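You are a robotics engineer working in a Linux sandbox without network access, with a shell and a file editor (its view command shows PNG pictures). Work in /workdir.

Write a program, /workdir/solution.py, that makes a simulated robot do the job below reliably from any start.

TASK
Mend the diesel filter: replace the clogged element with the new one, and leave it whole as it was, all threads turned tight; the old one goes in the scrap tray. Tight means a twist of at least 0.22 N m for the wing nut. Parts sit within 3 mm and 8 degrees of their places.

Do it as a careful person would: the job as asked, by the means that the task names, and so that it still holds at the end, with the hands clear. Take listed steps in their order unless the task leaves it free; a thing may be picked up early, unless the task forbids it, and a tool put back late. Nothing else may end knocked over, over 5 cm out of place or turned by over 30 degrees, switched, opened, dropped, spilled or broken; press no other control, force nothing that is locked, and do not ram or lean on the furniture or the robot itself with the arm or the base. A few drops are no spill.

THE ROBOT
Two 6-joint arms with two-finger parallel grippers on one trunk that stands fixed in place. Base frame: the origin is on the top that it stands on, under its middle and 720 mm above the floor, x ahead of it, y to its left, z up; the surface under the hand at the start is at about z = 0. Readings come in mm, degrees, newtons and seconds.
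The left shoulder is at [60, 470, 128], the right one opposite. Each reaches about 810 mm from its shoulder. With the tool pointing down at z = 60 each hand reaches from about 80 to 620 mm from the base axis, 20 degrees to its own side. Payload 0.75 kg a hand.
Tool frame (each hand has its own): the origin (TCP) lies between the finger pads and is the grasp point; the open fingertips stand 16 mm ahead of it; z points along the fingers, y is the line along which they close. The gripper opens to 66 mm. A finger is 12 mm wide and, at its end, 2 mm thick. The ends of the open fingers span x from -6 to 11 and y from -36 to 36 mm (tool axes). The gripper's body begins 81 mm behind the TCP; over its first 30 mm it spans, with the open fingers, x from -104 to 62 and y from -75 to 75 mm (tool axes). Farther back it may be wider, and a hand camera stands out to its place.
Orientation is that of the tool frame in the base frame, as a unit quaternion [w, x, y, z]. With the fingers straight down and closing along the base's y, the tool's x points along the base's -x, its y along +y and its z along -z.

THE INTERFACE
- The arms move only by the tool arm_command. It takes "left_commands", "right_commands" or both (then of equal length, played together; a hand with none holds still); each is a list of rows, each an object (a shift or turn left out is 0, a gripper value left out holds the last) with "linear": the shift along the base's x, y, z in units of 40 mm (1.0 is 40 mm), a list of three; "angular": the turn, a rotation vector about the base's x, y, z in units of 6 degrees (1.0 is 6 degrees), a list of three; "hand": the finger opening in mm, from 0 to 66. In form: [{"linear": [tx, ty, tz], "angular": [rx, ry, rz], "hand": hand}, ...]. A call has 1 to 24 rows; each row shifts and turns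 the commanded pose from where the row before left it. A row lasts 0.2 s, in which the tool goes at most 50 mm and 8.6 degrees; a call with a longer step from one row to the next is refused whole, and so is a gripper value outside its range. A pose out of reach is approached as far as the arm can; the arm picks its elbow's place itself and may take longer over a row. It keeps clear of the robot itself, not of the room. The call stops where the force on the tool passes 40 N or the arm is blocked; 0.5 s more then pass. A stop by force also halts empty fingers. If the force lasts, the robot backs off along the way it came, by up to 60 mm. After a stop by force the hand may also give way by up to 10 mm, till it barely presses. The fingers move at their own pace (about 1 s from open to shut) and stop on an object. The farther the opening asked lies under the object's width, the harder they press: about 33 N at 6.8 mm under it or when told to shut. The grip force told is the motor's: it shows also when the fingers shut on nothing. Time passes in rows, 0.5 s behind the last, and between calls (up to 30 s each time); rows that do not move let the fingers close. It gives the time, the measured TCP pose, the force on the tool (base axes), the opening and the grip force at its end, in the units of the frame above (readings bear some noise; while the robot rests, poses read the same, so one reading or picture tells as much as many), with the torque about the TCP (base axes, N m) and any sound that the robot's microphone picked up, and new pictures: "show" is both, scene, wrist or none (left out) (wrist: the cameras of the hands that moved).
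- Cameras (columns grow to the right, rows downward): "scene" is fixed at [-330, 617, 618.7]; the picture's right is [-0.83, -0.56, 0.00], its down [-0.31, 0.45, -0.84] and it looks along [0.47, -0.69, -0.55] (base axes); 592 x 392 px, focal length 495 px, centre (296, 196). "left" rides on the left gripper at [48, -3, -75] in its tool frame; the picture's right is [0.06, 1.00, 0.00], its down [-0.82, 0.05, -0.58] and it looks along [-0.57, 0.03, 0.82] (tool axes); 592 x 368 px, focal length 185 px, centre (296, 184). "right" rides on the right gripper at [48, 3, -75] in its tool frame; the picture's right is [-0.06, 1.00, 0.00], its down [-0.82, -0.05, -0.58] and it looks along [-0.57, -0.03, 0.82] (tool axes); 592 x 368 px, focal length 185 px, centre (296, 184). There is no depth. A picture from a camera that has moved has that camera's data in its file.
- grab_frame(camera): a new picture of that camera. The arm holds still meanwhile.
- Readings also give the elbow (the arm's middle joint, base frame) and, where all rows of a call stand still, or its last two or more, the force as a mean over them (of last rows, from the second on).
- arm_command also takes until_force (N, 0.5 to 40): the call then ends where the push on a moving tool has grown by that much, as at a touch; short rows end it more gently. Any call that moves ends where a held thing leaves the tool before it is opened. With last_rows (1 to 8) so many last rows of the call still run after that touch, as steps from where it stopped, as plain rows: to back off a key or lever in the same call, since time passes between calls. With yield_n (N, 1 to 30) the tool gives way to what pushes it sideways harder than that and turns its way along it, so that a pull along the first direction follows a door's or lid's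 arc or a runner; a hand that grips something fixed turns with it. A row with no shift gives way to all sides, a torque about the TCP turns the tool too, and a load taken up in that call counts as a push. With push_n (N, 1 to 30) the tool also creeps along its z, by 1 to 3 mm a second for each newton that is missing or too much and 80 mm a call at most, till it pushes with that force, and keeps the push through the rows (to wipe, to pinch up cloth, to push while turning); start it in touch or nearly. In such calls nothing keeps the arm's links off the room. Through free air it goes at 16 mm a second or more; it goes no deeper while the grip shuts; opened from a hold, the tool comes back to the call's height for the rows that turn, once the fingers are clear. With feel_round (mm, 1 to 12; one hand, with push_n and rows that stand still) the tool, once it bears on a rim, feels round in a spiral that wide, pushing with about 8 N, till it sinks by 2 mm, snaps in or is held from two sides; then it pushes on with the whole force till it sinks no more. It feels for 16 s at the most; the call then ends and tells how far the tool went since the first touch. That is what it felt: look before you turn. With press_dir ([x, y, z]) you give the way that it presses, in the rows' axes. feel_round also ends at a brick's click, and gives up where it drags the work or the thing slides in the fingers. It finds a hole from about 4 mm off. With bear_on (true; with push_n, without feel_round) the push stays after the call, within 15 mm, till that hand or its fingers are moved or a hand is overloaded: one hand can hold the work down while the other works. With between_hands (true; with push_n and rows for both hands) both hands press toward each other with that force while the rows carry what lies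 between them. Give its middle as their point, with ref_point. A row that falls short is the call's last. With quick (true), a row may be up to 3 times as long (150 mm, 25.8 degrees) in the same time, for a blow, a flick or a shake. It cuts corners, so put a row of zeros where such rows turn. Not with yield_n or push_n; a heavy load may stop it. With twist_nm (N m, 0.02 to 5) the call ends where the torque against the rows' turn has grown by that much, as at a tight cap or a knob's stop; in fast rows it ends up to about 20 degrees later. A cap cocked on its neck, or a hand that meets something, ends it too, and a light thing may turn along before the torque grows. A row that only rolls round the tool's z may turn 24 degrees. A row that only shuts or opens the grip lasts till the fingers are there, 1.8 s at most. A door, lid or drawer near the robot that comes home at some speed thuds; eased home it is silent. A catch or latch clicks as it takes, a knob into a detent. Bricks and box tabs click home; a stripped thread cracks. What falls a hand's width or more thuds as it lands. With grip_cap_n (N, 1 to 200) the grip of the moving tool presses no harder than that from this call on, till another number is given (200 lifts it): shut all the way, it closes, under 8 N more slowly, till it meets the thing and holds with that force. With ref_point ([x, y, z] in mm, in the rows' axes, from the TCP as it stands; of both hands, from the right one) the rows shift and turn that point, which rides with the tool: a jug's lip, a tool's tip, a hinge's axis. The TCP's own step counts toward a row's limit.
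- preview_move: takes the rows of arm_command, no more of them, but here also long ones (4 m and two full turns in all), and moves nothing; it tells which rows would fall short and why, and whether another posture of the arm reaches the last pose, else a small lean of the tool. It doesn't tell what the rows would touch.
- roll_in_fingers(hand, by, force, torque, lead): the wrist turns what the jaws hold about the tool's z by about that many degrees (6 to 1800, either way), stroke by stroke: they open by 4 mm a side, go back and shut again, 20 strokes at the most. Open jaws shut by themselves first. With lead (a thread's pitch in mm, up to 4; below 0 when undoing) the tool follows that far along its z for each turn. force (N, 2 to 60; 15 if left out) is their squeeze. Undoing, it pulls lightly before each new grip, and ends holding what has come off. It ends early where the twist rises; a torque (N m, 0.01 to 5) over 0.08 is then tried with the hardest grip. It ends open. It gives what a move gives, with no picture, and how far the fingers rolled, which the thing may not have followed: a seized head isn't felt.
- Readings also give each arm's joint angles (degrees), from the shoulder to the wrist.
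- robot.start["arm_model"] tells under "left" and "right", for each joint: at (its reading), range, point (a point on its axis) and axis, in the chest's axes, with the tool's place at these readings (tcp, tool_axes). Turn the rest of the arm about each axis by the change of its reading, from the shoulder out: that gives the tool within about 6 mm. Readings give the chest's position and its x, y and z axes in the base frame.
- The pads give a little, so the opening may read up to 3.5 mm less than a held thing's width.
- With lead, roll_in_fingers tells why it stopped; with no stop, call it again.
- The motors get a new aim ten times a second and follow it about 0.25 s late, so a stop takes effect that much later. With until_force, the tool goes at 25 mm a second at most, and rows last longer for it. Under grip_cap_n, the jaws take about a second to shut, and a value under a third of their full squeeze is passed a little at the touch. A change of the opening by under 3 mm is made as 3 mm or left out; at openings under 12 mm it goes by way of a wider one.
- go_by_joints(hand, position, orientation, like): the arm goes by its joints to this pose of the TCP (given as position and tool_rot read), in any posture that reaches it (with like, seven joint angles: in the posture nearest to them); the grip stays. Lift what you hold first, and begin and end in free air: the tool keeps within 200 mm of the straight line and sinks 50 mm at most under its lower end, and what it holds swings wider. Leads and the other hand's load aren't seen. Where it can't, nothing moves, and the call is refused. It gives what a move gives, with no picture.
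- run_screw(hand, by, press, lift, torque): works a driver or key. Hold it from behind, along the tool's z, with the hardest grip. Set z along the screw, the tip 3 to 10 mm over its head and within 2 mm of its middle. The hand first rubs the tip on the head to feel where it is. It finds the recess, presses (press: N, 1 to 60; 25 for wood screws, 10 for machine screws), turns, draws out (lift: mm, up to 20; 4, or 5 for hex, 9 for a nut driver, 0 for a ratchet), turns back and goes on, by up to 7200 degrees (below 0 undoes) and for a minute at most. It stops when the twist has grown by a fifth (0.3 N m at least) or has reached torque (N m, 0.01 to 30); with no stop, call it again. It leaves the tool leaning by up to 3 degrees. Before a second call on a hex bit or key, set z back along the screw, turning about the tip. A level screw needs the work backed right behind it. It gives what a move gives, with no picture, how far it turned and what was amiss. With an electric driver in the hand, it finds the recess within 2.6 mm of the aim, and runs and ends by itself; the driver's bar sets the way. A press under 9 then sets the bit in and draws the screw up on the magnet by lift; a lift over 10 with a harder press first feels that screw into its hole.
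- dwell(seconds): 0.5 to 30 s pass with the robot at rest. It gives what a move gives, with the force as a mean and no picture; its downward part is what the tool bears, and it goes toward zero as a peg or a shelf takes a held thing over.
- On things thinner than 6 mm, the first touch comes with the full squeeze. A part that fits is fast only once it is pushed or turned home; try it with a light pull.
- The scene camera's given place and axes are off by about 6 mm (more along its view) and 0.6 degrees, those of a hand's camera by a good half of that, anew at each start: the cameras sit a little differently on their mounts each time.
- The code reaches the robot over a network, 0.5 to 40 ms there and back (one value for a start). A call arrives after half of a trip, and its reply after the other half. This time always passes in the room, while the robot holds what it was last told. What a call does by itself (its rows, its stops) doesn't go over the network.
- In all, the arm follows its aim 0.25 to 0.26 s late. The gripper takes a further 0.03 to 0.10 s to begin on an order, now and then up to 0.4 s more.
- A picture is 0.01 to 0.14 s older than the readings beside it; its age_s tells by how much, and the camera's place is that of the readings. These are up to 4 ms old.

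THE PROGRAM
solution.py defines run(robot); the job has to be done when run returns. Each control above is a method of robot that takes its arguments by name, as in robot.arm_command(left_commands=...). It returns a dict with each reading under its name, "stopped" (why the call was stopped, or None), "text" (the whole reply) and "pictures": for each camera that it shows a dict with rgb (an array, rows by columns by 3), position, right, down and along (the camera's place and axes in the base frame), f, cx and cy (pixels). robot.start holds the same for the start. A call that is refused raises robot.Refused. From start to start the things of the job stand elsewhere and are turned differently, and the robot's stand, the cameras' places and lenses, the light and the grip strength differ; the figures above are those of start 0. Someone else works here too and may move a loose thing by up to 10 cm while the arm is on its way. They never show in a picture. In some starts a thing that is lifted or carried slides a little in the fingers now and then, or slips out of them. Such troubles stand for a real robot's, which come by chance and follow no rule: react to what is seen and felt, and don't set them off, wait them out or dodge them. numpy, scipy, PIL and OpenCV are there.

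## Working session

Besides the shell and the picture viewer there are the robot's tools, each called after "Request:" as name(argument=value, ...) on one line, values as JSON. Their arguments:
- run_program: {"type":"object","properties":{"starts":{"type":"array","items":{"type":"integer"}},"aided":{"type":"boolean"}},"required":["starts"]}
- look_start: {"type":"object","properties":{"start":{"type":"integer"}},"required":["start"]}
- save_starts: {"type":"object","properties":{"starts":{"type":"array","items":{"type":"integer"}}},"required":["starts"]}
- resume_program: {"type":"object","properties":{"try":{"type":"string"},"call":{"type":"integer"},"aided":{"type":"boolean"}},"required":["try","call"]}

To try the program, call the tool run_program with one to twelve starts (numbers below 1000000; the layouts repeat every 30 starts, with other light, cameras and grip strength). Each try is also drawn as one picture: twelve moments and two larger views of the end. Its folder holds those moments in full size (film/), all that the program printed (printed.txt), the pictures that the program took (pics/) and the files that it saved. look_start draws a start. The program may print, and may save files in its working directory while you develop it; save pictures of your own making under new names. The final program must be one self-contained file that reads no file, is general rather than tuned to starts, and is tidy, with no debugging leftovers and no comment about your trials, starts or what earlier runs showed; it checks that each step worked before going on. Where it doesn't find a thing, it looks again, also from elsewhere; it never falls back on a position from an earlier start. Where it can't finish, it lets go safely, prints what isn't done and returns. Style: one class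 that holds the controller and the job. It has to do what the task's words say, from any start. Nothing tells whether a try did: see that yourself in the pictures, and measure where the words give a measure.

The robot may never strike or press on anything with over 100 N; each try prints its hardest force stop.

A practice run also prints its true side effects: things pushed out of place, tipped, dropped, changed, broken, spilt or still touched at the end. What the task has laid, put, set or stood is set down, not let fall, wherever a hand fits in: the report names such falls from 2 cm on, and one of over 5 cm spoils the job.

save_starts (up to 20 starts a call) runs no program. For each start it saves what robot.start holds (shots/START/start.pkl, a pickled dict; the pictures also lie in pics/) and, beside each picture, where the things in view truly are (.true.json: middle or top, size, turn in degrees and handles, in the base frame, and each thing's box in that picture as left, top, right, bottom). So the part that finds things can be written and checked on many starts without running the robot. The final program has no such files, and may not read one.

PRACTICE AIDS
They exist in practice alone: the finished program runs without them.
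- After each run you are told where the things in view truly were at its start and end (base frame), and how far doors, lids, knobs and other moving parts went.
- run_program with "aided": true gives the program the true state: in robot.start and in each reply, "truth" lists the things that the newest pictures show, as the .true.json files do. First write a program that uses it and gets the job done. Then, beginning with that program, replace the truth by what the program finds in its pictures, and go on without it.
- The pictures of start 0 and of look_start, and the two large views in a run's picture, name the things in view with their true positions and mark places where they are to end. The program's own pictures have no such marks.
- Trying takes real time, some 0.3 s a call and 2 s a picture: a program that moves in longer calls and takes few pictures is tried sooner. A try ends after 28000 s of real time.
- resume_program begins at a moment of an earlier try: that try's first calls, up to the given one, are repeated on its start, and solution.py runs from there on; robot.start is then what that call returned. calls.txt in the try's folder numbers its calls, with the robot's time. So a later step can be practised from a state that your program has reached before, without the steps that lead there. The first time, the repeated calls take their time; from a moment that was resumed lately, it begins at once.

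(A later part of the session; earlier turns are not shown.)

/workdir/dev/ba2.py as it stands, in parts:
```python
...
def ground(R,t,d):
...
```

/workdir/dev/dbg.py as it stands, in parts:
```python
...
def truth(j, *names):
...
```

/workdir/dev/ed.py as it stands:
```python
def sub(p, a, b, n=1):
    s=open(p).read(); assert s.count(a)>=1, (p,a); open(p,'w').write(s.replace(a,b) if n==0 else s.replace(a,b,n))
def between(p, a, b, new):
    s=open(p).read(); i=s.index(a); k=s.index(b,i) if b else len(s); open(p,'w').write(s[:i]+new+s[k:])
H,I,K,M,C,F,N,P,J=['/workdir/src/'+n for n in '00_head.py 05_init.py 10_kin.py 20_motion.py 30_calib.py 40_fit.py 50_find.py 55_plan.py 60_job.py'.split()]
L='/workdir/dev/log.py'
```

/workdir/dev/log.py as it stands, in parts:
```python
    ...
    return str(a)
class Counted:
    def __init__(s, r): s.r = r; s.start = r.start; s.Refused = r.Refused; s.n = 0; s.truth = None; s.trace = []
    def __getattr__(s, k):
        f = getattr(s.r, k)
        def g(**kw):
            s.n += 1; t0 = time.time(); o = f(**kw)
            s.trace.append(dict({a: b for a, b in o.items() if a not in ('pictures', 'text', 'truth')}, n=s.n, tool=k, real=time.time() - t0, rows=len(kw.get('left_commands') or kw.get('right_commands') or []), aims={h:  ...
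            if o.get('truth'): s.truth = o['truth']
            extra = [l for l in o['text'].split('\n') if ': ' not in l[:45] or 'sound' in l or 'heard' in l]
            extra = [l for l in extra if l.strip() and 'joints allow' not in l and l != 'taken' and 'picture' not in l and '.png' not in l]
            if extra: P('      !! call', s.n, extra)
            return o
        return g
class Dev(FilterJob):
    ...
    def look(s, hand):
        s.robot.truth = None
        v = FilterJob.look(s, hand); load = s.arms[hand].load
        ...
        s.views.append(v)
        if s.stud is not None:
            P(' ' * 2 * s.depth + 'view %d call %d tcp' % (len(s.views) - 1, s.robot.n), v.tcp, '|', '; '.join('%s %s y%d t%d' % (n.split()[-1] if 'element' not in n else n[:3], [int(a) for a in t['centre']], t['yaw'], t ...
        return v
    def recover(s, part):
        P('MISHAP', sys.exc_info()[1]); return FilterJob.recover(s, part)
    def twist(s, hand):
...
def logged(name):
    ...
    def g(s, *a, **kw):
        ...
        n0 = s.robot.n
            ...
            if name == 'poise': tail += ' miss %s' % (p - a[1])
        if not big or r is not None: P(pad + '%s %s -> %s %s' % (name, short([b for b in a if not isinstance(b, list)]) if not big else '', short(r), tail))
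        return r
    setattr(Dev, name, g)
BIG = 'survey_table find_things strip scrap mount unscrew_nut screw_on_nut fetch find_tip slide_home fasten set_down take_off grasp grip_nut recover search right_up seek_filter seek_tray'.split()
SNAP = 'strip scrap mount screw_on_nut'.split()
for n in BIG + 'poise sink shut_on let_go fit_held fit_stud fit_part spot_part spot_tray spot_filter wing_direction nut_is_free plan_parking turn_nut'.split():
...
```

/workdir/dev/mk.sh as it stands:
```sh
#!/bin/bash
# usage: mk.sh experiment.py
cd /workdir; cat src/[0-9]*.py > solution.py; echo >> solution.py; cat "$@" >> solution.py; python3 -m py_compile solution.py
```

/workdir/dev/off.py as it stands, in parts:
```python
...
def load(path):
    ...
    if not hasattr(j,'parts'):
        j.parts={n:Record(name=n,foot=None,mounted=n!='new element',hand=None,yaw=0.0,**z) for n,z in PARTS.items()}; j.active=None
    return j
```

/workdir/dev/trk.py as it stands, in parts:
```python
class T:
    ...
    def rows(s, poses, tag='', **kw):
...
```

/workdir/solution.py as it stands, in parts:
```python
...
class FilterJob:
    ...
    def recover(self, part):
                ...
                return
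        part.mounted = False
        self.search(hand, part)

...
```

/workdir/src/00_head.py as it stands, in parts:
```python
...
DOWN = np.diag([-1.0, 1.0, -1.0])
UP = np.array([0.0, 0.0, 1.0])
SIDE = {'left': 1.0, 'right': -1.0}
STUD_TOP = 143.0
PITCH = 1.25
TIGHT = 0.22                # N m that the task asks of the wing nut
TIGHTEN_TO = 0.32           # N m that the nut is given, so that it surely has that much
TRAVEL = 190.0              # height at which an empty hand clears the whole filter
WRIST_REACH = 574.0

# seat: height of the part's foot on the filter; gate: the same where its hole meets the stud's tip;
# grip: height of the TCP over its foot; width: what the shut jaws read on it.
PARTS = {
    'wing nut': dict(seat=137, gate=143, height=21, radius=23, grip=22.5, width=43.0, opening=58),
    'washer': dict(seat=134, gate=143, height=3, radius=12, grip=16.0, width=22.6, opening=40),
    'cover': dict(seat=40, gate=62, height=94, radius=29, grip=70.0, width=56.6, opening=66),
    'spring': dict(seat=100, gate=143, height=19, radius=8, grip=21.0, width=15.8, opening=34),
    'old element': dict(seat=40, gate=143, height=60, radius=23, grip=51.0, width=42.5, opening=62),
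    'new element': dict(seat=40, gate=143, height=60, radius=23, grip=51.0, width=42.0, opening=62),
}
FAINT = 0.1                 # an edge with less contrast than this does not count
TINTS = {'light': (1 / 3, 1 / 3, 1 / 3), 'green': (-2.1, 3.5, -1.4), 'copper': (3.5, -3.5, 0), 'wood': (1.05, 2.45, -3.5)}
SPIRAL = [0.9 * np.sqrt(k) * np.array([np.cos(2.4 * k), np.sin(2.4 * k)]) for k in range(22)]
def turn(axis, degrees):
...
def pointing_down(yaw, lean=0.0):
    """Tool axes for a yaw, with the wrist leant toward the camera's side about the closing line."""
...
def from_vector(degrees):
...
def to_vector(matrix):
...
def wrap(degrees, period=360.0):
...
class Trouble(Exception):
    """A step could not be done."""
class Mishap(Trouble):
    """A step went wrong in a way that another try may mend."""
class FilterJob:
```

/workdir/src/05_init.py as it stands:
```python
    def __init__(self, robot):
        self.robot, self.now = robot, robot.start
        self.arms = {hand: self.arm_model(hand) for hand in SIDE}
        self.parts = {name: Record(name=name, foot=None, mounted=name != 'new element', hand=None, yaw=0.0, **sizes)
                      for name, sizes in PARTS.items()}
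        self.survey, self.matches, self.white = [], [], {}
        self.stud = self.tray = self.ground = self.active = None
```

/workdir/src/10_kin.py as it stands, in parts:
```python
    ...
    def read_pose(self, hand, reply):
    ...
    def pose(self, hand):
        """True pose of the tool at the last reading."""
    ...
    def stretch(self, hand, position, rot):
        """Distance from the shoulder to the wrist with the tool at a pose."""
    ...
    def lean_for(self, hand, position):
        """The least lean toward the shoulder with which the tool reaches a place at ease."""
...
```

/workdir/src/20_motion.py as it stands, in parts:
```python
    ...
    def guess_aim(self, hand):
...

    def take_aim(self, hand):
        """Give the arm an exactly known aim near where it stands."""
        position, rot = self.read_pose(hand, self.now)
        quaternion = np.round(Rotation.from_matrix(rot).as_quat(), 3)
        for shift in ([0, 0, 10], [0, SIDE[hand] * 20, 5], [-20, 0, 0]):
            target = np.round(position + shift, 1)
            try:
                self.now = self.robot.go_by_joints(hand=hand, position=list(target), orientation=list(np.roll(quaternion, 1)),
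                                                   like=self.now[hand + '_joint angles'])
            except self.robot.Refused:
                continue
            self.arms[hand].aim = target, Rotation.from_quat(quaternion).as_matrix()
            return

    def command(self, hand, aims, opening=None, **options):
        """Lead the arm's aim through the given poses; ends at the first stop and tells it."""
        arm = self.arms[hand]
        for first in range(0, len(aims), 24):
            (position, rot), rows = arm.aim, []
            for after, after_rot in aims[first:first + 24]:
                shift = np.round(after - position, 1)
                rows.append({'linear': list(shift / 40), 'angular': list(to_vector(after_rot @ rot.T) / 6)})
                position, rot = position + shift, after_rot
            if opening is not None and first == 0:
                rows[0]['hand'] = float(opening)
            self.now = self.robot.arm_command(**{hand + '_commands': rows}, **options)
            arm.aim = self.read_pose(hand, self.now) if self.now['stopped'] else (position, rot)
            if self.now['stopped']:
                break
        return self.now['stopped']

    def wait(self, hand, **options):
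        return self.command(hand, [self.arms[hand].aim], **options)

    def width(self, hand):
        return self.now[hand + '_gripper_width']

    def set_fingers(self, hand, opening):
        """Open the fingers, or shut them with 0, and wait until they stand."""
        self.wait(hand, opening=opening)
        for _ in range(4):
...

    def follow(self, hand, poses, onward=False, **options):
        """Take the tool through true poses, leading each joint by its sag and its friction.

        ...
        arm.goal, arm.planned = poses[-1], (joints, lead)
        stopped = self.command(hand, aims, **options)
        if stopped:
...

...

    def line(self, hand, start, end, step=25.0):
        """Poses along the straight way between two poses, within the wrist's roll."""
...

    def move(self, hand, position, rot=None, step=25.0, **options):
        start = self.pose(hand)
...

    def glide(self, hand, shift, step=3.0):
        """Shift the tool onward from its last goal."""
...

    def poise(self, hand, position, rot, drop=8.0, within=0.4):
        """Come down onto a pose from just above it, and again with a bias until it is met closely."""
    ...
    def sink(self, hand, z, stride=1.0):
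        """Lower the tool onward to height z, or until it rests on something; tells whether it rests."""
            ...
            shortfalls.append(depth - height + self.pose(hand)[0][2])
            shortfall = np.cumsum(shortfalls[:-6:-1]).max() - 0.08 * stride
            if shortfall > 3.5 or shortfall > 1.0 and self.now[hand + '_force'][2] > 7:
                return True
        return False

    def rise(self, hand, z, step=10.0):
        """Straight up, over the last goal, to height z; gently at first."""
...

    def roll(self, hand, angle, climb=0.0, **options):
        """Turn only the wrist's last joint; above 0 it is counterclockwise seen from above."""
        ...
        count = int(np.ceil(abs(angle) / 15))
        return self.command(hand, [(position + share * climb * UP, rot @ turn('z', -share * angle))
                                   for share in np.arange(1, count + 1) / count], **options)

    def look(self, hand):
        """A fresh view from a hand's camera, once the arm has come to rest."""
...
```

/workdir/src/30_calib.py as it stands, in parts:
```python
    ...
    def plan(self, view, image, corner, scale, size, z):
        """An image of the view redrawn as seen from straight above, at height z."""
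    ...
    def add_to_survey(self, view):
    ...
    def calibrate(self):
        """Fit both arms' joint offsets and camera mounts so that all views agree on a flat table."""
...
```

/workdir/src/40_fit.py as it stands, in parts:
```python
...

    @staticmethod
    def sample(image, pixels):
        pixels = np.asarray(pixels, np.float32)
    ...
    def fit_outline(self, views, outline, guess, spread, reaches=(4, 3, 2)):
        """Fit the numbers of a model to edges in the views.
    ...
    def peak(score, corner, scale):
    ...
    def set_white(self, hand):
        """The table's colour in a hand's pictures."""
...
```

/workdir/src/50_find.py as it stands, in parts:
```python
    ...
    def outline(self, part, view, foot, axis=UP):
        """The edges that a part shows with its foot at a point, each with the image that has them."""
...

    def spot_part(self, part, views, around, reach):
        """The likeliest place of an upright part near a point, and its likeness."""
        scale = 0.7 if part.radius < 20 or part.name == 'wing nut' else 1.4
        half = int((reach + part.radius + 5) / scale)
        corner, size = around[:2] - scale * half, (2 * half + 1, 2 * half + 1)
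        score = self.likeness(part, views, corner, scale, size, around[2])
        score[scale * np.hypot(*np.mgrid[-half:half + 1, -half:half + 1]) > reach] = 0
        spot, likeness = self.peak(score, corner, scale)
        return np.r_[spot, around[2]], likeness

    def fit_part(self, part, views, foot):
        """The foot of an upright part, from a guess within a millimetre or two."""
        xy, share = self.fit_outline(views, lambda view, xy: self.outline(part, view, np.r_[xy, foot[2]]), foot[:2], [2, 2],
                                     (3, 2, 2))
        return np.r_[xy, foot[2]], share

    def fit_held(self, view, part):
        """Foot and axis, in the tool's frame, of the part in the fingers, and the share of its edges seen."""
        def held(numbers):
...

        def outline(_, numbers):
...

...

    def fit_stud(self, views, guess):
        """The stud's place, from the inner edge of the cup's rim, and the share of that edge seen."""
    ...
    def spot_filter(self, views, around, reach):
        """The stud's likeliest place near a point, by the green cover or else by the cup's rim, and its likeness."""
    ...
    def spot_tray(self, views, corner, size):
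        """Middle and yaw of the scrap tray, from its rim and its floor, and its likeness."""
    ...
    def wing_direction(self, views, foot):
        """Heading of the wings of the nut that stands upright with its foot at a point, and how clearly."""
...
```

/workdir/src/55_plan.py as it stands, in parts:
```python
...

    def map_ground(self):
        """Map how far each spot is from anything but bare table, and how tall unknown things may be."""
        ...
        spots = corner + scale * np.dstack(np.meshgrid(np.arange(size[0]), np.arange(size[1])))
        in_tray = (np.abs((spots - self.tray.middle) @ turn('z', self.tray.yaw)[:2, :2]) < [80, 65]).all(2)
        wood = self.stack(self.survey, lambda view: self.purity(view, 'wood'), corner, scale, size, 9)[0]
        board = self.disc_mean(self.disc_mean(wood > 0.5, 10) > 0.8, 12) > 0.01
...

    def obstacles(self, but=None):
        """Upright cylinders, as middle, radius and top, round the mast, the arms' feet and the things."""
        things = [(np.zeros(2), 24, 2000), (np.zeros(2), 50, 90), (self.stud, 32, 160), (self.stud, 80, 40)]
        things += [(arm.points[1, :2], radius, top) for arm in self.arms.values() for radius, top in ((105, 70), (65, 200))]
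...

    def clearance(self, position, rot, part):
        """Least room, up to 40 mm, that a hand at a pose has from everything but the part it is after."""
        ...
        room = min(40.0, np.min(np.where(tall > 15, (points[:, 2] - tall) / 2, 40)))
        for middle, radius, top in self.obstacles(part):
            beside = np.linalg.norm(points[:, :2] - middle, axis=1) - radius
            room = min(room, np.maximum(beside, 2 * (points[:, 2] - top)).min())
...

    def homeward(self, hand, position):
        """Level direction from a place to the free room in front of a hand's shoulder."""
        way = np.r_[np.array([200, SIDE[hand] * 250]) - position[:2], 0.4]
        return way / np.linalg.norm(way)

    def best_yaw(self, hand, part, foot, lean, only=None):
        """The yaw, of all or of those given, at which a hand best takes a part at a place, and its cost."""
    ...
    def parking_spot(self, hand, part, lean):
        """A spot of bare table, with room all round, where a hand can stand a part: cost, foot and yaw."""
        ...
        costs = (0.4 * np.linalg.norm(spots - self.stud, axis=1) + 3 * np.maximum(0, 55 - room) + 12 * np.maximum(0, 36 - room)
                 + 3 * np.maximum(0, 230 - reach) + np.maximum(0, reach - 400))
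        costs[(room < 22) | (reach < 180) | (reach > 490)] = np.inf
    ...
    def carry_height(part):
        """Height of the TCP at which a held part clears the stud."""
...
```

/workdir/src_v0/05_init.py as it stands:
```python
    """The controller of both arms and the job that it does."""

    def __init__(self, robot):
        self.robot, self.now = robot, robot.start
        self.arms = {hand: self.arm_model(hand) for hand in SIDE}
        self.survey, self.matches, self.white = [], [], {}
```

```bash
cd /workdir && cp -r src /tmp/src_036 && cat > /tmp/e.py <<'EOF'
exec(open('/workdir/dev/ed.py').read())
# ---- head
between(H,"# seat: height","FAINT",'''# seat: height of the part's foot on the filter; gate: the same where its hole meets the stud's tip;
# grip: height of the TCP over its foot; width: what the shut jaws read on it;
# shows: the least likeness at which a picture is taken to show it.
PARTS = {
    'wing nut': dict(seat=137, gate=143, height=21, radius=23, grip=22.5, width=43.0, opening=58, shows=0.5),
    'washer': dict(seat=134, gate=143, height=3, radius=12, grip=16.0, width=22.2, opening=40, shows=0.5),
    'cover': dict(seat=40, gate=62, height=94, radius=29, grip=70.0, width=56.6, opening=66, shows=0.45),
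    'spring': dict(seat=100, gate=143, height=19, radius=8, grip=21.0, width=15.8, opening=34, shows=0.35),
    'old element': dict(seat=40, gate=143, height=60, radius=23, grip=51.0, width=42.5, opening=62, shows=0.42),
    'new element': dict(seat=40, gate=143, height=60, radius=23, grip=51.0, width=42.0, opening=62, shows=0.42),
}
''')
sub(H,"WRIST_REACH = 574.0\n","WRIST_REACH = 574.0\nMAST_LEAN = 0.22            # the robot's mast goes back by so much for each mm of height\n")
# ---- motion
between(M,"    def take_aim(","    def wait(",'''    def take_aim(self, hand):
        """Send the arm by its joints to the aim that it is thought to have, which makes that aim exact."""
        position, rot = self.arms[hand].aim
        quaternion = np.round(Rotation.from_matrix(rot).as_quat(), 3)
        for shift in ([0, 0, 0], [0, SIDE[hand] * 20, 5]):
            target = np.round(position + shift, 1)
            try:
                reply = self.robot.go_by_joints(hand=hand, position=list(target), orientation=list(np.roll(quaternion, 1)),
                                                like=self.now[hand + '_joint angles'])
            except self.robot.Refused:
                continue
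            self.arms[hand].aim = target, Rotation.from_quat(quaternion).as_matrix()
            return self.heed(hand, reply)

    def command(self, hand, aims, opening=None):
        """Lead the arm's aim through the given poses, in steps rounded as the robot rounds them."""
        arm = self.arms[hand]
        for first in range(0, len(aims), 24):
            (position, rot), rows = arm.aim, []
            for after, after_rot in aims[first:first + 24]:
                shift, swing = np.round(after - position, 1), np.round(to_vector(after_rot @ rot.T), 2)
                rows.append({'linear': list(shift / 40), 'angular': list(swing / 6)})
                position, rot = position + shift, from_vector(swing) @ rot
            if opening is not None and first == 0:
                rows[0]['hand'] = float(opening)
            try:
                reply = self.robot.arm_command(**{hand + '_commands': rows})
            except self.robot.Refused as refusal:
                self.guess_aim(hand)
                raise Mishap('a move was refused: %s' % refusal)
            arm.aim = position, rot
            self.heed(hand, reply)

    def heed(self, hand, reply):
        """Take in the readings after a move; a stop, a shortfall or a change in the grip is a mishap."""
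        arm, fault, self.now = self.arms[hand], reply['stopped'], reply
        if fault:
            for each in SIDE:
                self.arms[each].aim = self.read_pose(each, reply)
        elif any('out of reach' in reading for reading in reply):
            fault = 'out of reach'
            self.guess_aim(hand)
        if arm.load is not None and abs(self.width(hand) - arm.load.held_width) > 3:
            self.now, part = self.robot.dwell(seconds=1), arm.load
            part.held_width = self.width(hand)
            if part.held_width > 1.5:
                raise Mishap('the %s has shifted in the fingers' % part.name)
            part.foot, arm.load = np.r_[self.pose(hand)[0][:2], 0], None
            raise Mishap('the %s has left the fingers' % part.name)
        if fault:
            raise Mishap('the %s arm did not get there: %s' % (hand, fault))

''')
sub(M,'''        return self.command(hand, [self.arms[hand].aim], **options)''','''        self.command(hand, [self.arms[hand].aim], opening)''')
sub(M,"def wait(self, hand, **options):","def wait(self, hand, opening=None):")
sub(M,"def follow(self, hand, poses, onward=False, **options):","def follow(self, hand, poses, onward=False, opening=None):")
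between(M,"        stopped = self.command(hand, aims, **options)","    def line(","        self.command(hand, aims, opening)\n\n")
between(M,"    def move(","    def glide(",'''    def move(self, hand, position, rot, step=25.0):
        self.follow(hand, self.line(hand, self.pose(hand), (np.asarray(position, float), rot), step))

''')
sub(M,'''            shortfall = np.cumsum(shortfalls[:-6:-1]).max() - 0.08 * stride
            if shortfall > 3.5 or shortfall > 1.0 and self.now[hand + '_force'][2] > 7:
''','''            shortfall, push = np.cumsum(shortfalls[:-9:-1]).max() - 0.08 * stride, self.now[hand + '_force'][2]
            if shortfall > 6 or shortfall > 3.5 and push > 4.5 or shortfall > 1 and push > 7:
''')
sub(M,"def roll(self, hand, angle, climb=0.0, **options):","def roll(self, hand, angle, climb=0.0):")
sub(M,'''        return self.command(hand, [(position + share * climb * UP, rot @ turn('z', -share * angle))
                                   for share in np.arange(1, count + 1) / count], **options)
''','''        self.command(hand, [(position + share * climb * UP, rot @ turn('z', -share * angle))
                            for share in np.arange(1, count + 1) / count])
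        self.arms[hand].goal = self.pose(hand)
''')
# ---- plan
sub(P,"round the mast, the arms' feet and the things","round the feet of the mast and the arms, and the things")
sub(P,"things = [(np.zeros(2), 24, 2000), (np.zeros(2), 50, 90),","things = [(np.zeros(2), 50, 90),")
between(P,"    def clearance(","    def homeward(",'''    def clearance(self, position, rot, part=None):
        """Least room, up to 40 mm, that a hand at a pose has from everything but the part it is after."""
        points = position + self.hull(part.opening if part else 66) @ rot.T
        x, y, z = points.T
        tall = self.sample(self.ground.tall, (points[None, :, :2] - self.ground.corner) / self.ground.scale)[0]
        room = min(40.0, np.min(np.where(tall > 15, (z - tall) / 2, 40)), np.hypot(x - np.clip(x, -MAST_LEAN * z, 0), y).min() - 24)
        for middle, radius, top in self.obstacles(part):
            room = min(room, np.maximum(np.linalg.norm(points[:, :2] - middle, axis=1) - radius, 2 * (z - top)).min())
        return room

    def route(self, hand, end):
        """Poses on the way to a pose: straight, or through the free room in front of the shoulder if that is safer."""
        start, load = self.pose(hand), self.arms[hand].load
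        ways = [self.line(hand, start, end)]
        for rot in (start[1], end[1]):
            via = np.array([170, SIDE[hand] * 220, end[0][2]]), rot
            ways.append(self.line(hand, start, via) + self.line(hand, via, end))
        return max(ways, key=lambda way: min([25] + [self.clearance(*pose, load) for pose in way]) + 4 * (way is ways[0]))

''')
sub(P,"""                 + 3 * np.maximum(0, 230 - reach) + np.maximum(0, reach - 400))""","""                 + 3 * np.maximum(0, 230 - reach) + np.maximum(0, reach - 400) + np.maximum(0, 60 - spots[:, 0]))""")
sub(P,"""        for middle, radius, top in self.obstacles(part):
            wide =""","""        for middle, radius, top in self.obstacles(part):
            wide =""")
# ---- find
between(N,"    def spot_part(","    def fit_held(",'''    def spot_part(self, part, views, around, reach):
        """The likeliest place of an upright part near a point, and its likeness."""
        scale = 0.7 if part.height < 50 else 1.4
        half = int((reach + part.radius + 5) / scale)
        corner, size = around[:2] - scale * half, (2 * half + 1, 2 * half + 1)
        score = self.likeness(part, views, corner, scale, size, around[2])
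        spots = corner + scale * np.dstack(np.meshgrid(np.arange(size[0]), np.arange(size[1])))
        score[np.linalg.norm(spots - around[:2], axis=2) > reach] = 0
        if reach > 30:
            score[self.taken(spots, part)] = 0
        spot, likeness = self.peak(score, corner, scale)
        return np.r_[spot, around[2]], likeness

    def fit_part(self, part, views, foot, rise=0.01):
        """The foot of an upright part, from a guess within a millimetre or two across and the given rise."""
        return self.fit_outline(views, lambda view, foot: self.outline(part, view, foot), foot, [2, 2, rise], (3, 2, 2))[0]

''')
sub(P,"    @staticmethod\n    def hull(",'''    def taken(self, spots, part):
        """Mask of the spots that belong to something other than this part, and so cannot show it."""
        taken = self.sample(self.ground.tall, (spots - self.ground.corner) / self.ground.scale) > 40
        for middle, radius, top in self.obstacles(part):
            taken |= (np.linalg.norm(spots - middle, axis=2) < radius) & (top != 40)
        return taken

    @staticmethod
    def hull(''')
EOF
python3 /tmp/e.py
cat > src/60_job.py <<'EOF'
    # ------------------------------------------------------------------ handling

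    def stand_by(self, hand):
        """Put a hand out of the other's way."""
        end = np.array([235, SIDE[hand] * 335, 295]), DOWN
        if self.ground is None:
            return self.move(hand, *end, step=35)
        self.rise(hand, TRAVEL + 15)
        self.follow(hand, self.route(hand, end))

    def travel(self, hand, place, rot, opening=None):
        """Up to where the hand and its load clear everything, and across to a place."""
        if self.active not in (None, hand):
            self.stand_by(self.active)
        self.active, load = hand, self.arms[hand].load
        z = TRAVEL if load is None else self.carry_height(load)
        self.rise(hand, z)
        self.take_aim(hand)
        self.follow(hand, self.route(hand, (np.r_[place[:2], z], rot)), opening=opening)

    def look_round(self, hand, place):
        """Views of a place from several sides."""
        views, heading, load = [], self.heading(hand, place), self.arms[hand].load
        for offset in (-110, 0, 110):
            rot = pointing_down(heading + offset)
            position = np.r_[place[:2], TRAVEL if load is None else self.carry_height(load)] - 10 * rot[:, 0]
            for _ in range(30):
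                if self.stretch(hand, position, rot) > WRIST_REACH or self.clearance(position, rot, load) < 12:
                    position[:2] += 15 * self.homeward(hand, position)
            self.travel(hand, position, rot, 66 if load is None else None)
            views.append(self.look(hand))
        return views

    def find_stud(self, hand):
        """Measure the stud's place afresh from above it, following the filter if it has moved; gives the view."""
        rot = self.arms[hand].goal[1]
        for least_share in (0.5, 0.35, 0.35):
            view = self.look(hand)
            stud, share = self.fit_stud([view], self.stud)
            if share >= least_share:
                self.stud = stud
                return view
            self.stud = self.spot_filter(self.look_round(hand, self.stud), self.stud, 120)[0]
            self.travel(hand, self.stud, rot)
        raise Trouble('the filter does not show')

    def find_tray(self, hand):
        """Check the scrap tray's place from above it, and look round if it has moved; tells whether it has."""
        views, before = [self.look(hand)], self.tray.middle
        for _ in range(3):
            tray, likeness = self.spot_tray(views, before - 220, (440, 440))
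            moved = np.linalg.norm(tray.middle - before) > 12
            if likeness > 0.37 and (len(views) > 1 or not moved):
                self.tray = tray
                return moved
            views += self.look_round(hand, tray.middle if likeness > 0.37 else before)
        raise Trouble('the scrap tray does not show')

    def sight(self, hand, part, rot):
        """Look at a loose part from just above it: it has to stand upright where it is thought to be."""
        self.move(hand, part.foot + (part.height + 55) * UP, rot, step=15)
        views = [self.look(hand)]
        foot, likeness = self.spot_part(part, views, part.foot, 8)
        if likeness < part.shows:
            raise Mishap('the %s does not stand where it should' % part.name)
        part.foot = self.fit_part(part, views, foot)
        if part.name == 'wing nut':
            part.yaw = self.wing_direction(views, part.foot)[0] - 90

    def search(self, hand, part):
        """Find a loose part, first round the place where it last was and then farther off."""
        last, views = part.foot, []
        for shift, reach in (((0, 0), 130), ((70, 70), 200), ((-70, 70), 250)):
            views += self.look_round(hand, last[:2] + np.array(shift) * [1, SIDE[hand]])
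            foot, likeness = max((self.spot_part(part, views, np.r_[last[:2], level], reach) for level in (0, 9)),
                                 key=lambda entry: entry[1])
            if likeness > 0.8 * part.shows:
                part.foot = self.fit_part(part, views, foot, rise=4)
                part.foot[2] = np.clip(part.foot[2], 0, 12) * (part.foot[2] > 2.5)
                if part.name == 'wing nut':
                    part.yaw = self.wing_direction(views, part.foot)[0] - 90
                return
        raise Trouble('the %s does not show' % part.name)

    def grasp(self, hand, part, rot):
        """Come down round a part and shut the fingers on it."""
        z = part.foot[2] + part.grip
        self.poise(hand, np.r_[part.foot[:2], max(z + 6, part.foot[2] + part.height + 22)], rot)
        if part.name == 'washer' and not part.mounted:
            self.sink(hand, z + 5, stride=10)
            if self.sink(hand, z - 6):
                self.relax(hand)
        elif self.sink(hand, z, stride=15):
            raise Mishap('the fingers met something beside the %s' % part.name)
        self.shut_on(hand, part)

    def relax(self, hand):
        """Stop pressing down, but stay where the hand rests."""
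        position = self.pose(hand)[0]
        self.move(hand, position + 0.4 * UP, self.arms[hand].goal[1])
        if self.pose(hand)[0][2] > position[2] + 1.2:
            self.sink(hand, position[2] + 0.4)

    def shut_on(self, hand, part):
        self.set_fingers(hand, 0)
        if abs(self.width(hand) - part.width) > 3:
            raise Mishap('the fingers did not shut on the %s' % part.name)
        position, rot = self.pose(hand)
        part.held_foot, part.held_axis = (part.foot - position) @ rot * [1, 0, 1], UP @ rot * [1, 0, 1]
        part.held_width, self.arms[hand].load = self.width(hand), part

    def let_go(self, hand):
        """Stop pressing and open the fingers round the part that they hold."""
        part = self.arms[hand].load
        self.relax(hand)
        part.foot, self.arms[hand].load = self.held_point(hand), None
        self.set_fingers(hand, part.opening)

    def check_hold(self, hand, view):
        """Measure how the part sits in the fingers."""
        part = self.arms[hand].load
        foot, axis, share = self.fit_held(view, part)
        if share > 0.45:
            part.held_foot = foot
            if part.height > 50 or axis @ part.held_axis < np.cos(np.radians(3)):
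                part.held_axis = axis

    def held_pose(self, part, rot, foot, slant=(0, 0)):
        """The tool's pose, near the given axes, that has the held part's foot at a point and its axis up."""
        rot = from_vector(np.degrees(np.cross(rot @ part.held_axis, np.r_[slant, 1]))) @ rot
        return foot - rot @ part.held_foot, rot

    def held_point(self, hand, up=0.0):
        """The point of the held part's axis that lies so far over its foot."""
        part, (position, rot) = self.arms[hand].load, self.pose(hand)
        return position + rot @ (part.held_foot + up * part.held_axis)

    def lower(self, hand, height, stride=1.0):
        """Lower the held part's foot to a height, or until it rests; tells whether it rests."""
        return self.sink(hand, self.pose(hand)[0][2] - self.held_point(hand)[2] + height, stride)

    def set_down(self, hand, place, rot):
        """Stand the held part on the surface at a place, and see that it stands there."""
        part = self.arms[hand].load
        self.travel(hand, place, rot)
        self.check_hold(hand, self.look(hand))
        position, rot = self.held_pose(part, rot, place)
        self.move(hand, position + 25 * UP, rot, step=20)
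        self.move(hand, position + 6 * UP, rot, step=5)
        self.sink(hand, position[2] - 14)
        self.let_go(hand)
        part.foot[2], part.hand = place[2], hand
        self.rise(hand, part.foot[2] + part.height + 25)
        self.sight(hand, part, rot)

    def fetch(self, hand, part, lean):
        """Pick up a part that stands loose, looking for it on the way."""
        wings = [part.yaw, part.yaw + 180] if part.name == 'wing nut' else None
        rot = pointing_down(self.best_yaw(hand, part, part.foot, lean, wings)[0], lean)
        self.travel(hand, part.foot, rot, part.opening)
        self.sight(hand, part, rot)
        if wings:
            rot = pointing_down(self.yaw(hand) + wrap(part.yaw - self.yaw(hand), 180))
        self.grasp(hand, part, rot)

    # ------------------------------------------------------------------ parts on the stud

    def stud_lean(self, hand, part):
        """The lean that a hand needs to hold a part over the stud."""
        return self.lean_for(hand, np.r_[self.stud, self.carry_height(part)])

    def stud_rot(self, hand, lean):
        return pointing_down(self.heading(hand, self.stud), lean)

    def inspect(self, hand, part):
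        """Look whether a part is on the stud; tells whether it also is down on its seat."""
        self.travel(hand, self.stud, self.stud_rot(hand, self.lean_for(hand, np.r_[self.stud, TRAVEL])))
        views = [self.find_stud(hand)]
        foot, likeness = self.spot_part(part, views, np.r_[self.stud, part.seat], 4)
        part.mounted = likeness > part.shows
        if part.mounted and part.name == 'cover':
            height = self.fit_part(part, views, foot, rise=4)[2]
            foot[2] = height if height > part.seat + 4 else part.seat
        if part.mounted:
            part.foot = foot
        return part.mounted and foot[2] == part.seat

    def take_off(self, hand, part, lean):
        """Take hold of a part that is on the stud."""
        rot = self.stud_rot(hand, lean)
        self.travel(hand, self.stud, rot, part.opening)
        self.find_stud(hand)
        part.foot = np.r_[self.stud, part.foot[2]]
        self.grasp(hand, part, rot)

    def find_tip(self, hand, rot):
        """Bring the held part's hole onto the stud's tip, feeling for it in a spiral."""
        part = self.arms[hand].load
        self.travel(hand, self.stud, rot)
        self.check_hold(hand, self.find_stud(hand))
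        if part.gate < STUD_TOP:
            self.poise(hand, *self.held_pose(part, rot, np.r_[self.stud, STUD_TOP + 4]), within=1.0)
            if self.lower(hand, part.gate + 14, stride=20):
                raise Mishap('the %s does not go over the element' % part.name)
        for offset in SPIRAL[:14]:
            self.poise(hand, *self.held_pose(part, rot, np.r_[self.stud + offset, part.gate + 5]), drop=5)
            if not self.lower(hand, part.gate - 6) or part.name == 'wing nut':
                return
            self.rise(hand, self.pose(hand)[0][2] + 6)
            self.check_hold(hand, self.look(hand))
        raise Mishap('the %s does not go over the stud' % part.name)

    def slide_home(self, hand, rot):
        """Lower a part that is on the stud to its seat; where it catches, swing its other end in a spiral."""
        part, hole = self.arms[hand].load, STUD_TOP - self.arms[hand].load.gate
        xy = self.held_point(hand, hole)[:2]
        for offset in SPIRAL[1:12]:
            if not self.lower(hand, part.seat + 10, stride=12):
                self.lower(hand, part.seat - 8)
            height = self.held_point(hand)[2]
            if height < part.seat + 3.5:
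                return
            self.rise(hand, self.pose(hand)[0][2] + 4)
            slant = offset / part.height * (part.height > 50)
            foot = np.r_[xy - hole * slant + 0.5 * offset * (part.height < 50), height + 3]
            self.poise(hand, *self.held_pose(part, rot, foot, slant), drop=2, within=0.6)
        raise Mishap('the %s does not go down to its seat' % part.name)

    # ------------------------------------------------------------------ the wing nut

    def nut_yaws(self, hand):
        """The half turn in which the gripper's long side stays away from the mast."""
        return -SIDE[hand] * 10 - 90, -SIDE[hand] * 10 + 90

    def reach_nut(self, hand, least_yaw):
        """Bring the open hand over the nut on the stud; gives the yaw, from the least one on, that takes its wings."""
        nut, (low, high), views = self.parts['wing nut'], self.nut_yaws(hand), []
        for yaw in (low + 15, high - 15):
            self.travel(hand, self.stud, pointing_down(yaw), nut.opening)
            views.append(self.find_stud(hand))
        nut.foot[:2] = self.stud
        yaw = least_yaw + (self.wing_direction(views, nut.foot)[0] - 90 - least_yaw) % 180
        self.travel(hand, self.stud, pointing_down(yaw))
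        return yaw

    def grip_nut(self, hand, yaw):
        """Take the nut on the stud by the ends of its wings, near a yaw; gives the yaw."""
        nut = self.parts['wing nut']
        self.arms[hand].load = None
        self.set_fingers(hand, nut.opening)
        if abs(yaw - self.yaw(hand)) > 5:
            self.roll(hand, yaw - self.yaw(hand))
        view = self.find_stud(hand)
        nut.foot[:2] = self.stud
        heading, clearness = self.wing_direction([view], nut.foot)
        error = wrap(heading - 90 - yaw, 180)
        if clearness > 0.3 and abs(error) > 25:
            raise Mishap('the wing nut has not turned with the fingers')
        if clearness > 0.3 and abs(error) > 6:
            yaw += error
            self.roll(hand, error)
        self.poise(hand, nut.foot + nut.grip * UP, pointing_down(yaw), drop=5, within=0.5)
        self.shut_on(hand, nut)
        return yaw

    def turn_nut(self, hand, angle):
        climb = angle / 360 * PITCH
        self.roll(hand, angle, climb)
        self.parts['wing nut'].foot[2] += climb

    def nut_is_free(self, hand):
        """Pull lightly: a nut that is off its thread comes up."""
        position, rot = self.pose(hand)
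        self.move(hand, position + 2 * UP, rot, step=1.0)
        for _ in range(6):
            if self.now[hand + '_force'][2] < -7:
                break
            if self.pose(hand)[0][2] > position[2] + 3.5:
                return True
            self.glide(hand, 1.2 * UP)
        self.move(hand, position, rot, step=1.5)
        return False

    def twist(self, hand):
        """Torque against a clockwise turn, the wrist's own friction included."""
        return self.now[hand + '_ft_torque'][2]

    def unscrew_nut(self, hand):
        """Turn the nut off its thread, half a turn at a time; it ends in the fingers."""
        nut, (low, high) = self.parts['wing nut'], self.nut_yaws(hand)
        yaw = self.reach_nut(hand, low - 20)
        for _ in range(14):
            self.turn_nut(hand, high - self.grip_nut(hand, yaw))
            yaw = self.yaw(hand) - 180
            if nut.foot[2] > nut.seat + 5.1 and self.nut_is_free(hand):
                return
        raise Trouble('the wing nut does not come off')

    def start_nut(self, hand):
        """Set the nut on the stud and turn it till a light pull shows that it has taken the thread."""
        nut = self.parts['wing nut']
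        self.fetch(hand, nut, 0)
        for _ in range(4):
            self.find_tip(hand, pointing_down(self.nut_yaws(hand)[1]))
            self.roll(hand, -180)
            if not self.nut_is_free(hand):
                nut.foot, nut.mounted = np.r_[self.stud, nut.gate - 0.5], True
                return
        raise Mishap('the wing nut does not take the thread')

    def tighten_nut(self, hand, yaw):
        """Turn the nut down, in ever smaller steps as the twist grows; gives the twist that it took."""
        nut, low = self.parts['wing nut'], self.nut_yaws(hand)[0]
        friction, twist = [], 0.0
        for _ in range(14):
            left = self.grip_nut(hand, yaw) - low
            while left > 1:
                running = nut.foot[2] > nut.seat + 1.7
                angle = min(left, np.clip((TIGHTEN_TO - twist) / (0.007 if running and twist < 0.1 else 0.025), 2.5, 45))
                self.turn_nut(hand, -angle)
                left -= angle
                reading = self.twist(hand)
                friction += [reading] * (running or len(friction) < 1)
                twist = max(twist - 0.03, reading - np.median(friction))
                if twist >= TIGHTEN_TO:
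                    self.roll(hand, 2)
                    self.let_go(hand)
                    return twist
            yaw = self.yaw(hand) + 180
        raise Trouble('the wing nut does not get tight')

    # ------------------------------------------------------------------ the job

    def survey_table(self, lift, twist):
        """Look over the table with both hands, so much higher and turned, and calibrate them by the pictures."""
        for hand, side in SIDE.items():
            for x, y, z, yaw, pitch, roll in ((170, 160, 270, 0, 0, 0), (170, 70, 215, 65, 0, 0), (150, 50, 215, 0, 0, -14),
                                              (170, 70, 215, -65, 0, 0), (60, 210, 240, -120, 0, 0), (110, 280, 215, -170, 0, 0),
                                              (100, 240, 210, 0, 18, 0), (190, 260, 190, -20, 0, 8)):
                rot = turn('x', side * roll) @ turn('z', side * (yaw + twist)) @ turn('y', pitch) @ DOWN
                self.move(hand, [x, side * y, z + lift], rot, step=35)
                self.add_to_survey(self.look(hand))
            self.stand_by(hand)
            self.set_white(hand)
        return self.calibrate()

    def find_things(self):
        """Find the filter, the new element and the scrap tray, and map the room between them."""
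        element, corner, size = self.parts['new element'], np.array([-80.0, -420.0]), (450, 840)
        for hand in SIDE:
            self.guess_aim(hand)
            self.stand_by(hand)
            self.take_aim(hand)
        for lift, twist in ((0, 0), (20, 15), (10, -15)):
            misfit = self.survey_table(lift, twist)
            self.stud, filter_likeness = self.spot_filter(self.survey, np.array([190, 0]), 160)
            self.tray, tray_likeness = self.spot_tray(self.survey, corner, size)
            spot, likeness = self.peak(self.likeness(element, self.survey, corner, 1.5, (300, 560), 9), corner, 1.5)
            if misfit < 1 and filter_likeness > 0.5 and tray_likeness > 0.37 and likeness > 0.4:
                for part in self.parts.values():
                    part.foot = np.r_[self.stud, part.seat] if part.mounted else np.r_[spot, 9]
                return self.map_ground()
        raise Trouble('the filter, the new element or the scrap tray does not show')

    def nearer_hand(self, place):
        return min(SIDE, key=lambda hand: np.linalg.norm(place[:2] - self.arms[hand].points[1, :2]))

    def plan_parking(self, part):
        """The hand that takes a part off the filter, its lean, and the place and the tool's axes to stand it at."""
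        plans = []
        for hand in SIDE:
            lean = self.stud_lean(hand, part)
            if lean == 0 or part.name == 'cover' or hand == self.nearer_hand(self.stud):
                lean = lean if part.name == 'cover' else 0
                cost, foot, yaw = self.parking_spot(hand, part, lean)
                if foot is not None:
                    cost += 3 * lean + 15 * (hand != self.active) + 40 * (hand != self.nearer_hand(self.stud))
                    plans.append((cost, hand, lean, foot, pointing_down(yaw, lean)))
        if not plans:
            raise Trouble('there is no room for the %s' % part.name)
        return min(plans, key=lambda plan: plan[0])[1:]

    def get(self, hand, part, lean):
        """Take a part from the stud or from where it stands, and lift it clear."""
        if not part.mounted:
            self.fetch(hand, part, lean)
        elif part.name == 'wing nut':
            self.unscrew_nut(hand)
        else:
            self.take_off(hand, part, lean)
        part.mounted, part.hand = False, hand
        self.rise(hand, self.carry_height(part), step=8)

    def strip(self, part):
        """Take a part off the filter and stand it on the table."""
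        if part.mounted:
            hand, lean, place, rot = self.plan_parking(part)
            self.get(hand, part, lean)
            self.set_down(hand, place, rot)

    def scrap(self, part):
        """Stand the old element in the middle of the scrap tray."""
        hand = self.nearer_hand(self.tray.middle)
        if part.mounted or not self.in_tray(part.foot[:2], part.radius):
            lean = self.stud_lean(hand, part)
            self.get(hand, part, lean)
            for _ in range(3):
                place = np.r_[self.tray.middle, 4]
                rot = pointing_down(self.best_yaw(hand, part, place, lean)[0], lean)
                self.travel(hand, place, rot)
                if not self.find_tray(hand):
                    break
            self.set_down(hand, place, rot)
        self.travel(hand, part.foot, pointing_down(self.best_yaw(hand, part, part.foot, 0)[0]))
        self.find_tray(hand)
        if not self.in_tray(part.foot[:2], part.radius):
            raise Mishap('the old element is not in the scrap tray')

    def mount(self, part):
        """Put a part on the stud, down on its seat."""
        hand = part.hand or self.nearer_hand(part.foot)
        if part.mounted and part.foot[2] == part.seat:
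            return
        lean = self.stud_lean(hand, part) if part.height > 50 else 0
        self.get(hand, part, lean)
        self.find_tip(hand, self.stud_rot(hand, lean))
        self.slide_home(hand, self.stud_rot(hand, lean))
        self.let_go(hand)
        if not self.inspect(hand, part):
            raise Mishap('the %s is not on its seat' % part.name)

    def fasten(self, nut):
        """Screw the wing nut on, tight."""
        hand = nut.hand
        if nut.mounted:
            yaw = self.reach_nut(hand, self.nut_yaws(hand)[0] + 20)
        else:
            self.start_nut(hand)
            yaw = self.yaw(hand) + 180
        self.tighten_nut(hand, yaw)
        if not self.inspect(hand, nut):
            raise Mishap('the wing nut is not on its seat')

    def empty_hand(self, hand):
        """Stand whatever a hand holds on the table; a nut that is on its thread stays there."""
        part = self.arms[hand].load
        if part is not None and part.mounted:
            self.let_go(hand)
        elif part is not None:
            lean = self.lean_of(hand)
            _, foot, yaw = self.parking_spot(hand, part, lean)
            if foot is None:
                raise Trouble('there is no room for the %s' % part.name)
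            self.set_down(hand, foot, pointing_down(yaw, lean))

    def recover(self, part):
        """After a mishap: stand a part that is still held, or find where it has got to."""
        hand = self.active
        if self.arms[hand].load is not None:
            return self.empty_hand(hand)
        self.set_fingers(hand, part.opening)
        if part.mounted or np.linalg.norm(part.foot[:2] - self.stud) < 15:
            was_mounted, height = part.mounted, part.foot[2]
            self.inspect(hand, part)
            if part.mounted and part.name == 'wing nut':
                part.foot[2] = height if was_mounted else part.gate
        if not part.mounted:
            self.search(hand, part)

    def persist(self, step, part):
        """Do a step, and take it up again after each mishap."""
        for attempt in range(6):
            try:
                if attempt:
                    self.recover(part)
                return step(part)
            except Mishap as mishap:
                print('Trying again: %s.' % mishap)
        raise Trouble('the %s could not be handled' % part.name)

    def withdraw(self):
        """End with the fingers empty and the hands clear of the work."""
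        for _ in range(3):
            try:
                if self.active is not None:
                    self.empty_hand(self.active)
                    self.set_fingers(self.active, 66 if self.pose(self.active)[0][2] > TRAVEL - 10 else self.width(self.active))
                    self.stand_by(self.active)
                return
            except Trouble as trouble:
                print('While withdrawing: %s.' % trouble)

    def run(self):
        steps = [(self.strip, name, 'take off the ' + name) for name in ('wing nut', 'washer', 'cover', 'spring')]
        steps += [(self.scrap, 'old element', 'put the old element in the scrap tray')]
        steps += [(self.mount, name, 'put on the ' + name) for name in ('new element', 'spring', 'cover', 'washer')]
        steps += [(self.fasten, 'wing nut', 'screw the wing nut tight')]
        try:
            self.find_things()
            while steps:
                self.persist(steps[0][0], self.parts[steps[0][1]])
                steps.pop(0)
            print('The filter is mended and the old element is in the scrap tray.')
        except Exception as trouble:
            print('Stopped: %s. Not done: %s.' % (trouble, '; '.join(words for _, _, words in steps)))
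        self.withdraw()


def run(robot):
    FilterJob(robot).run()
EOF
```

```text
(no output)
```

```bash
cd /workdir && cat > /tmp/e.py <<'EOF'
exec(open('/workdir/dev/ed.py').read())
sub(P,"""        in_tray = (np.abs((spots - self.tray.middle) @ turn('z', self.tray.yaw)[:2, :2]) < [80, 65]).all(2)
""","""        in_tray = self.in_tray(spots, -5)
""")
sub(P,"    def map_ground(",'''    def in_tray(self, spots, margin):
        return (np.abs((spots - self.tray.middle) @ turn('z', self.tray.yaw)[:2, :2]) + margin < [75, 60]).all(-1)

    def map_ground(''')
sub(P,"""        way = np.r_[np.array([200, SIDE[hand] * 250]) - position[:2], 0.4]
        return way / np.linalg.norm(way)""","""        way = np.array([200, SIDE[hand] * 250]) - position[:2]
        return way / max(15, np.linalg.norm(way))""")
sub(I,"hand=None, ","")
sub(J,"part.foot[2], part.hand = place[2], hand","part.foot[2] = place[2]")
sub(J,"part.mounted, part.hand = False, hand","part.mounted = False")
sub(J,"""        hand = part.hand or self.nearer_hand(part.foot)
        if part.mounted and part.foot[2] == part.seat:
            return
""","""        if part.mounted and part.foot[2] == part.seat:
            return
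        hand = self.hand_for(part)
""")
sub(J,"hand = nut.hand","hand = self.hand_for(nut)")
sub(J,"    def plan_parking(",'''    def hand_for(self, part):
        """The hand that reaches both a part and the stud with less strain."""
        places = [np.r_[xy, self.carry_height(part)] for xy in (part.foot[:2], self.stud)]
        return min(SIDE, key=lambda hand: sum(max(0, self.stretch(hand, place, DOWN) - 480) ** 2 for place in places))

    def plan_parking(''')
sub(J,"""        wings = [part.yaw, part.yaw + 180] if part.name == 'wing nut' else None
""","""        wings = [part.yaw, part.yaw + 180] if part.name == 'wing nut' else None
        if not wings:
            lean = max(lean, self.lean_for(hand, np.r_[part.foot[:2], self.carry_height(part)]))
""")
between(J,"    def tighten_nut(","    # ------------------------------------------------------------------ the job",'''    def tighten_nut(self, hand, yaw):
        """Turn the nut down, in ever smaller steps as the twist grows, until it is tight."""
        nut, low = self.parts['wing nut'], self.nut_yaws(hand)[0]
        friction, twist = [], 0.0
        for _ in range(14):
            left, slipping = self.grip_nut(hand, yaw) - low, False
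            while left > 1 and not slipping:
                running = nut.foot[2] > nut.seat + 1.7 and twist < 0.1
                angle = min(left, 45 if running else np.clip((TIGHTEN_TO - twist) / 0.025, 2.5, 10))
                self.turn_nut(hand, -angle)
                left -= angle
                reading = self.twist(hand)
                friction += [reading] * int(running)
                twist = max(twist - 0.03, reading - min(0.1, np.median(friction or [0.1])))
                slipping = self.width(hand) < nut.held_width - 0.8
                if twist >= (TIGHT + 0.03 if slipping else TIGHTEN_TO):
                    self.roll(hand, 2)
                    return self.let_go(hand)
            yaw = low + 20 + (self.yaw(hand) - low - 20) % 180
        raise Trouble('the wing nut does not get tight')

''')
between(J,"    def empty_hand(","    def recover(",'''    def empty_hand(self, hand):
        """Stand whatever a hand holds on the table; a nut that is on its thread stays there."""
        part = self.arms[hand].load
        if part is None:
            self.set_fingers(hand, min(66, self.width(hand) + 15))
        elif part.mounted:
            self.let_go(hand)
        else:
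            lean = np.degrees(np.arcsin(-part.held_axis[0]))
            _, foot, yaw = self.parking_spot(hand, part, lean)
            if foot is None:
                raise Trouble('there is no room for the %s' % part.name)
            self.set_down(hand, foot, pointing_down(yaw, lean))

''')
sub(J,"""                    self.set_fingers(self.active, 66 if self.pose(self.active)[0][2] > TRAVEL - 10 else self.width(self.active))
""","")
sub(J,"""                self.move(hand, [x, side * y, z + lift], rot, step=35)
                self.add_to_survey(self.look(hand))
""","""                try:
                    self.move(hand, [x, side * y, z + lift], rot, step=35)
                except Mishap:
                    self.take_aim(hand)
                self.add_to_survey(self.look(hand))
""")
# dev log
sub(L,"BIG = 'survey_table find_things strip scrap mount unscrew_nut screw_on_nut fetch find_tip slide_home fasten set_down take_off grasp grip_nut recover search right_up seek_filter seek_tray'.split()",
 "BIG = 'survey_table find_things strip scrap mount unscrew_nut start_nut tighten_nut fetch find_tip slide_home fasten set_down take_off grasp grip_nut recover search inspect look_round withdraw find_tray empty_hand right_up'.split()")
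sub(L,"SNAP = 'strip scrap mount screw_on_nut'.split()","SNAP = 'strip scrap mount fasten'.split()")
sub(L,"        P('MISHAP', sys.exc_info()[1]); return FilterJob.recover(s, part)","        return FilterJob.recover(s, part)")
sub(L,"class Counted:","""_print = print
def print(*a, **kw):
    _print(*a, **kw)
    if 'file' not in kw:
        P('PRINT', *a)
        if str(a[0]).startswith('Stopped'): P(traceback.format_exc())
class Counted:""")
sub(L,"""        if s.stud is not None:
""","""        if load:
            t = v.truth.get({'washer': 'copper washer', 'cover': 'filter cover'}.get(load.name, load.name)) or next((t for n, t in v.truth.items() if load.name.split()[0] in n), None)
            if t and 'foot_top_z' in t: P(' ' * 2 * s.depth + 'HELD %s thought %.1f true %.1f tilt %s' % (load.name, s.held_point(hand)[2], t['foot_top_z'][0], t['tilt']))
        if s.stud is not None:
""")
sub(L,"if not big or r is not None: P(","if not big or r is not None and name != 'look_round': P(")
EOF
python3 /tmp/e.py; grep -n "hand=None\|\.hand\b" src/*.py | grep -v view; dev/mk.sh dev/log.py; python3 - <<'EOF'
exec(open('/workdir/dev/off.py').read())
j=load('runs/036_start3/state.pkl'); print(list(j.views[36].truth))
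EOF
```

```text
['filter head', 'new element', 'filter spring', 'filter cover', 'copper washer', 'wing nut', 'clogged element', 'scrap', 'scrap tray', 'filter board', 'leaflet', 'thick short bolt', 'thin short bolt']
```

```bash
cd /workdir && sed -i "s/{'washer': 'copper washer', 'cover': 'filter cover'}/{'washer': 'copper washer', 'cover': 'filter cover', 'old element': 'clogged element'}/" dev/log.py && dev/mk.sh dev/log.py
```

```text
(no output)
```

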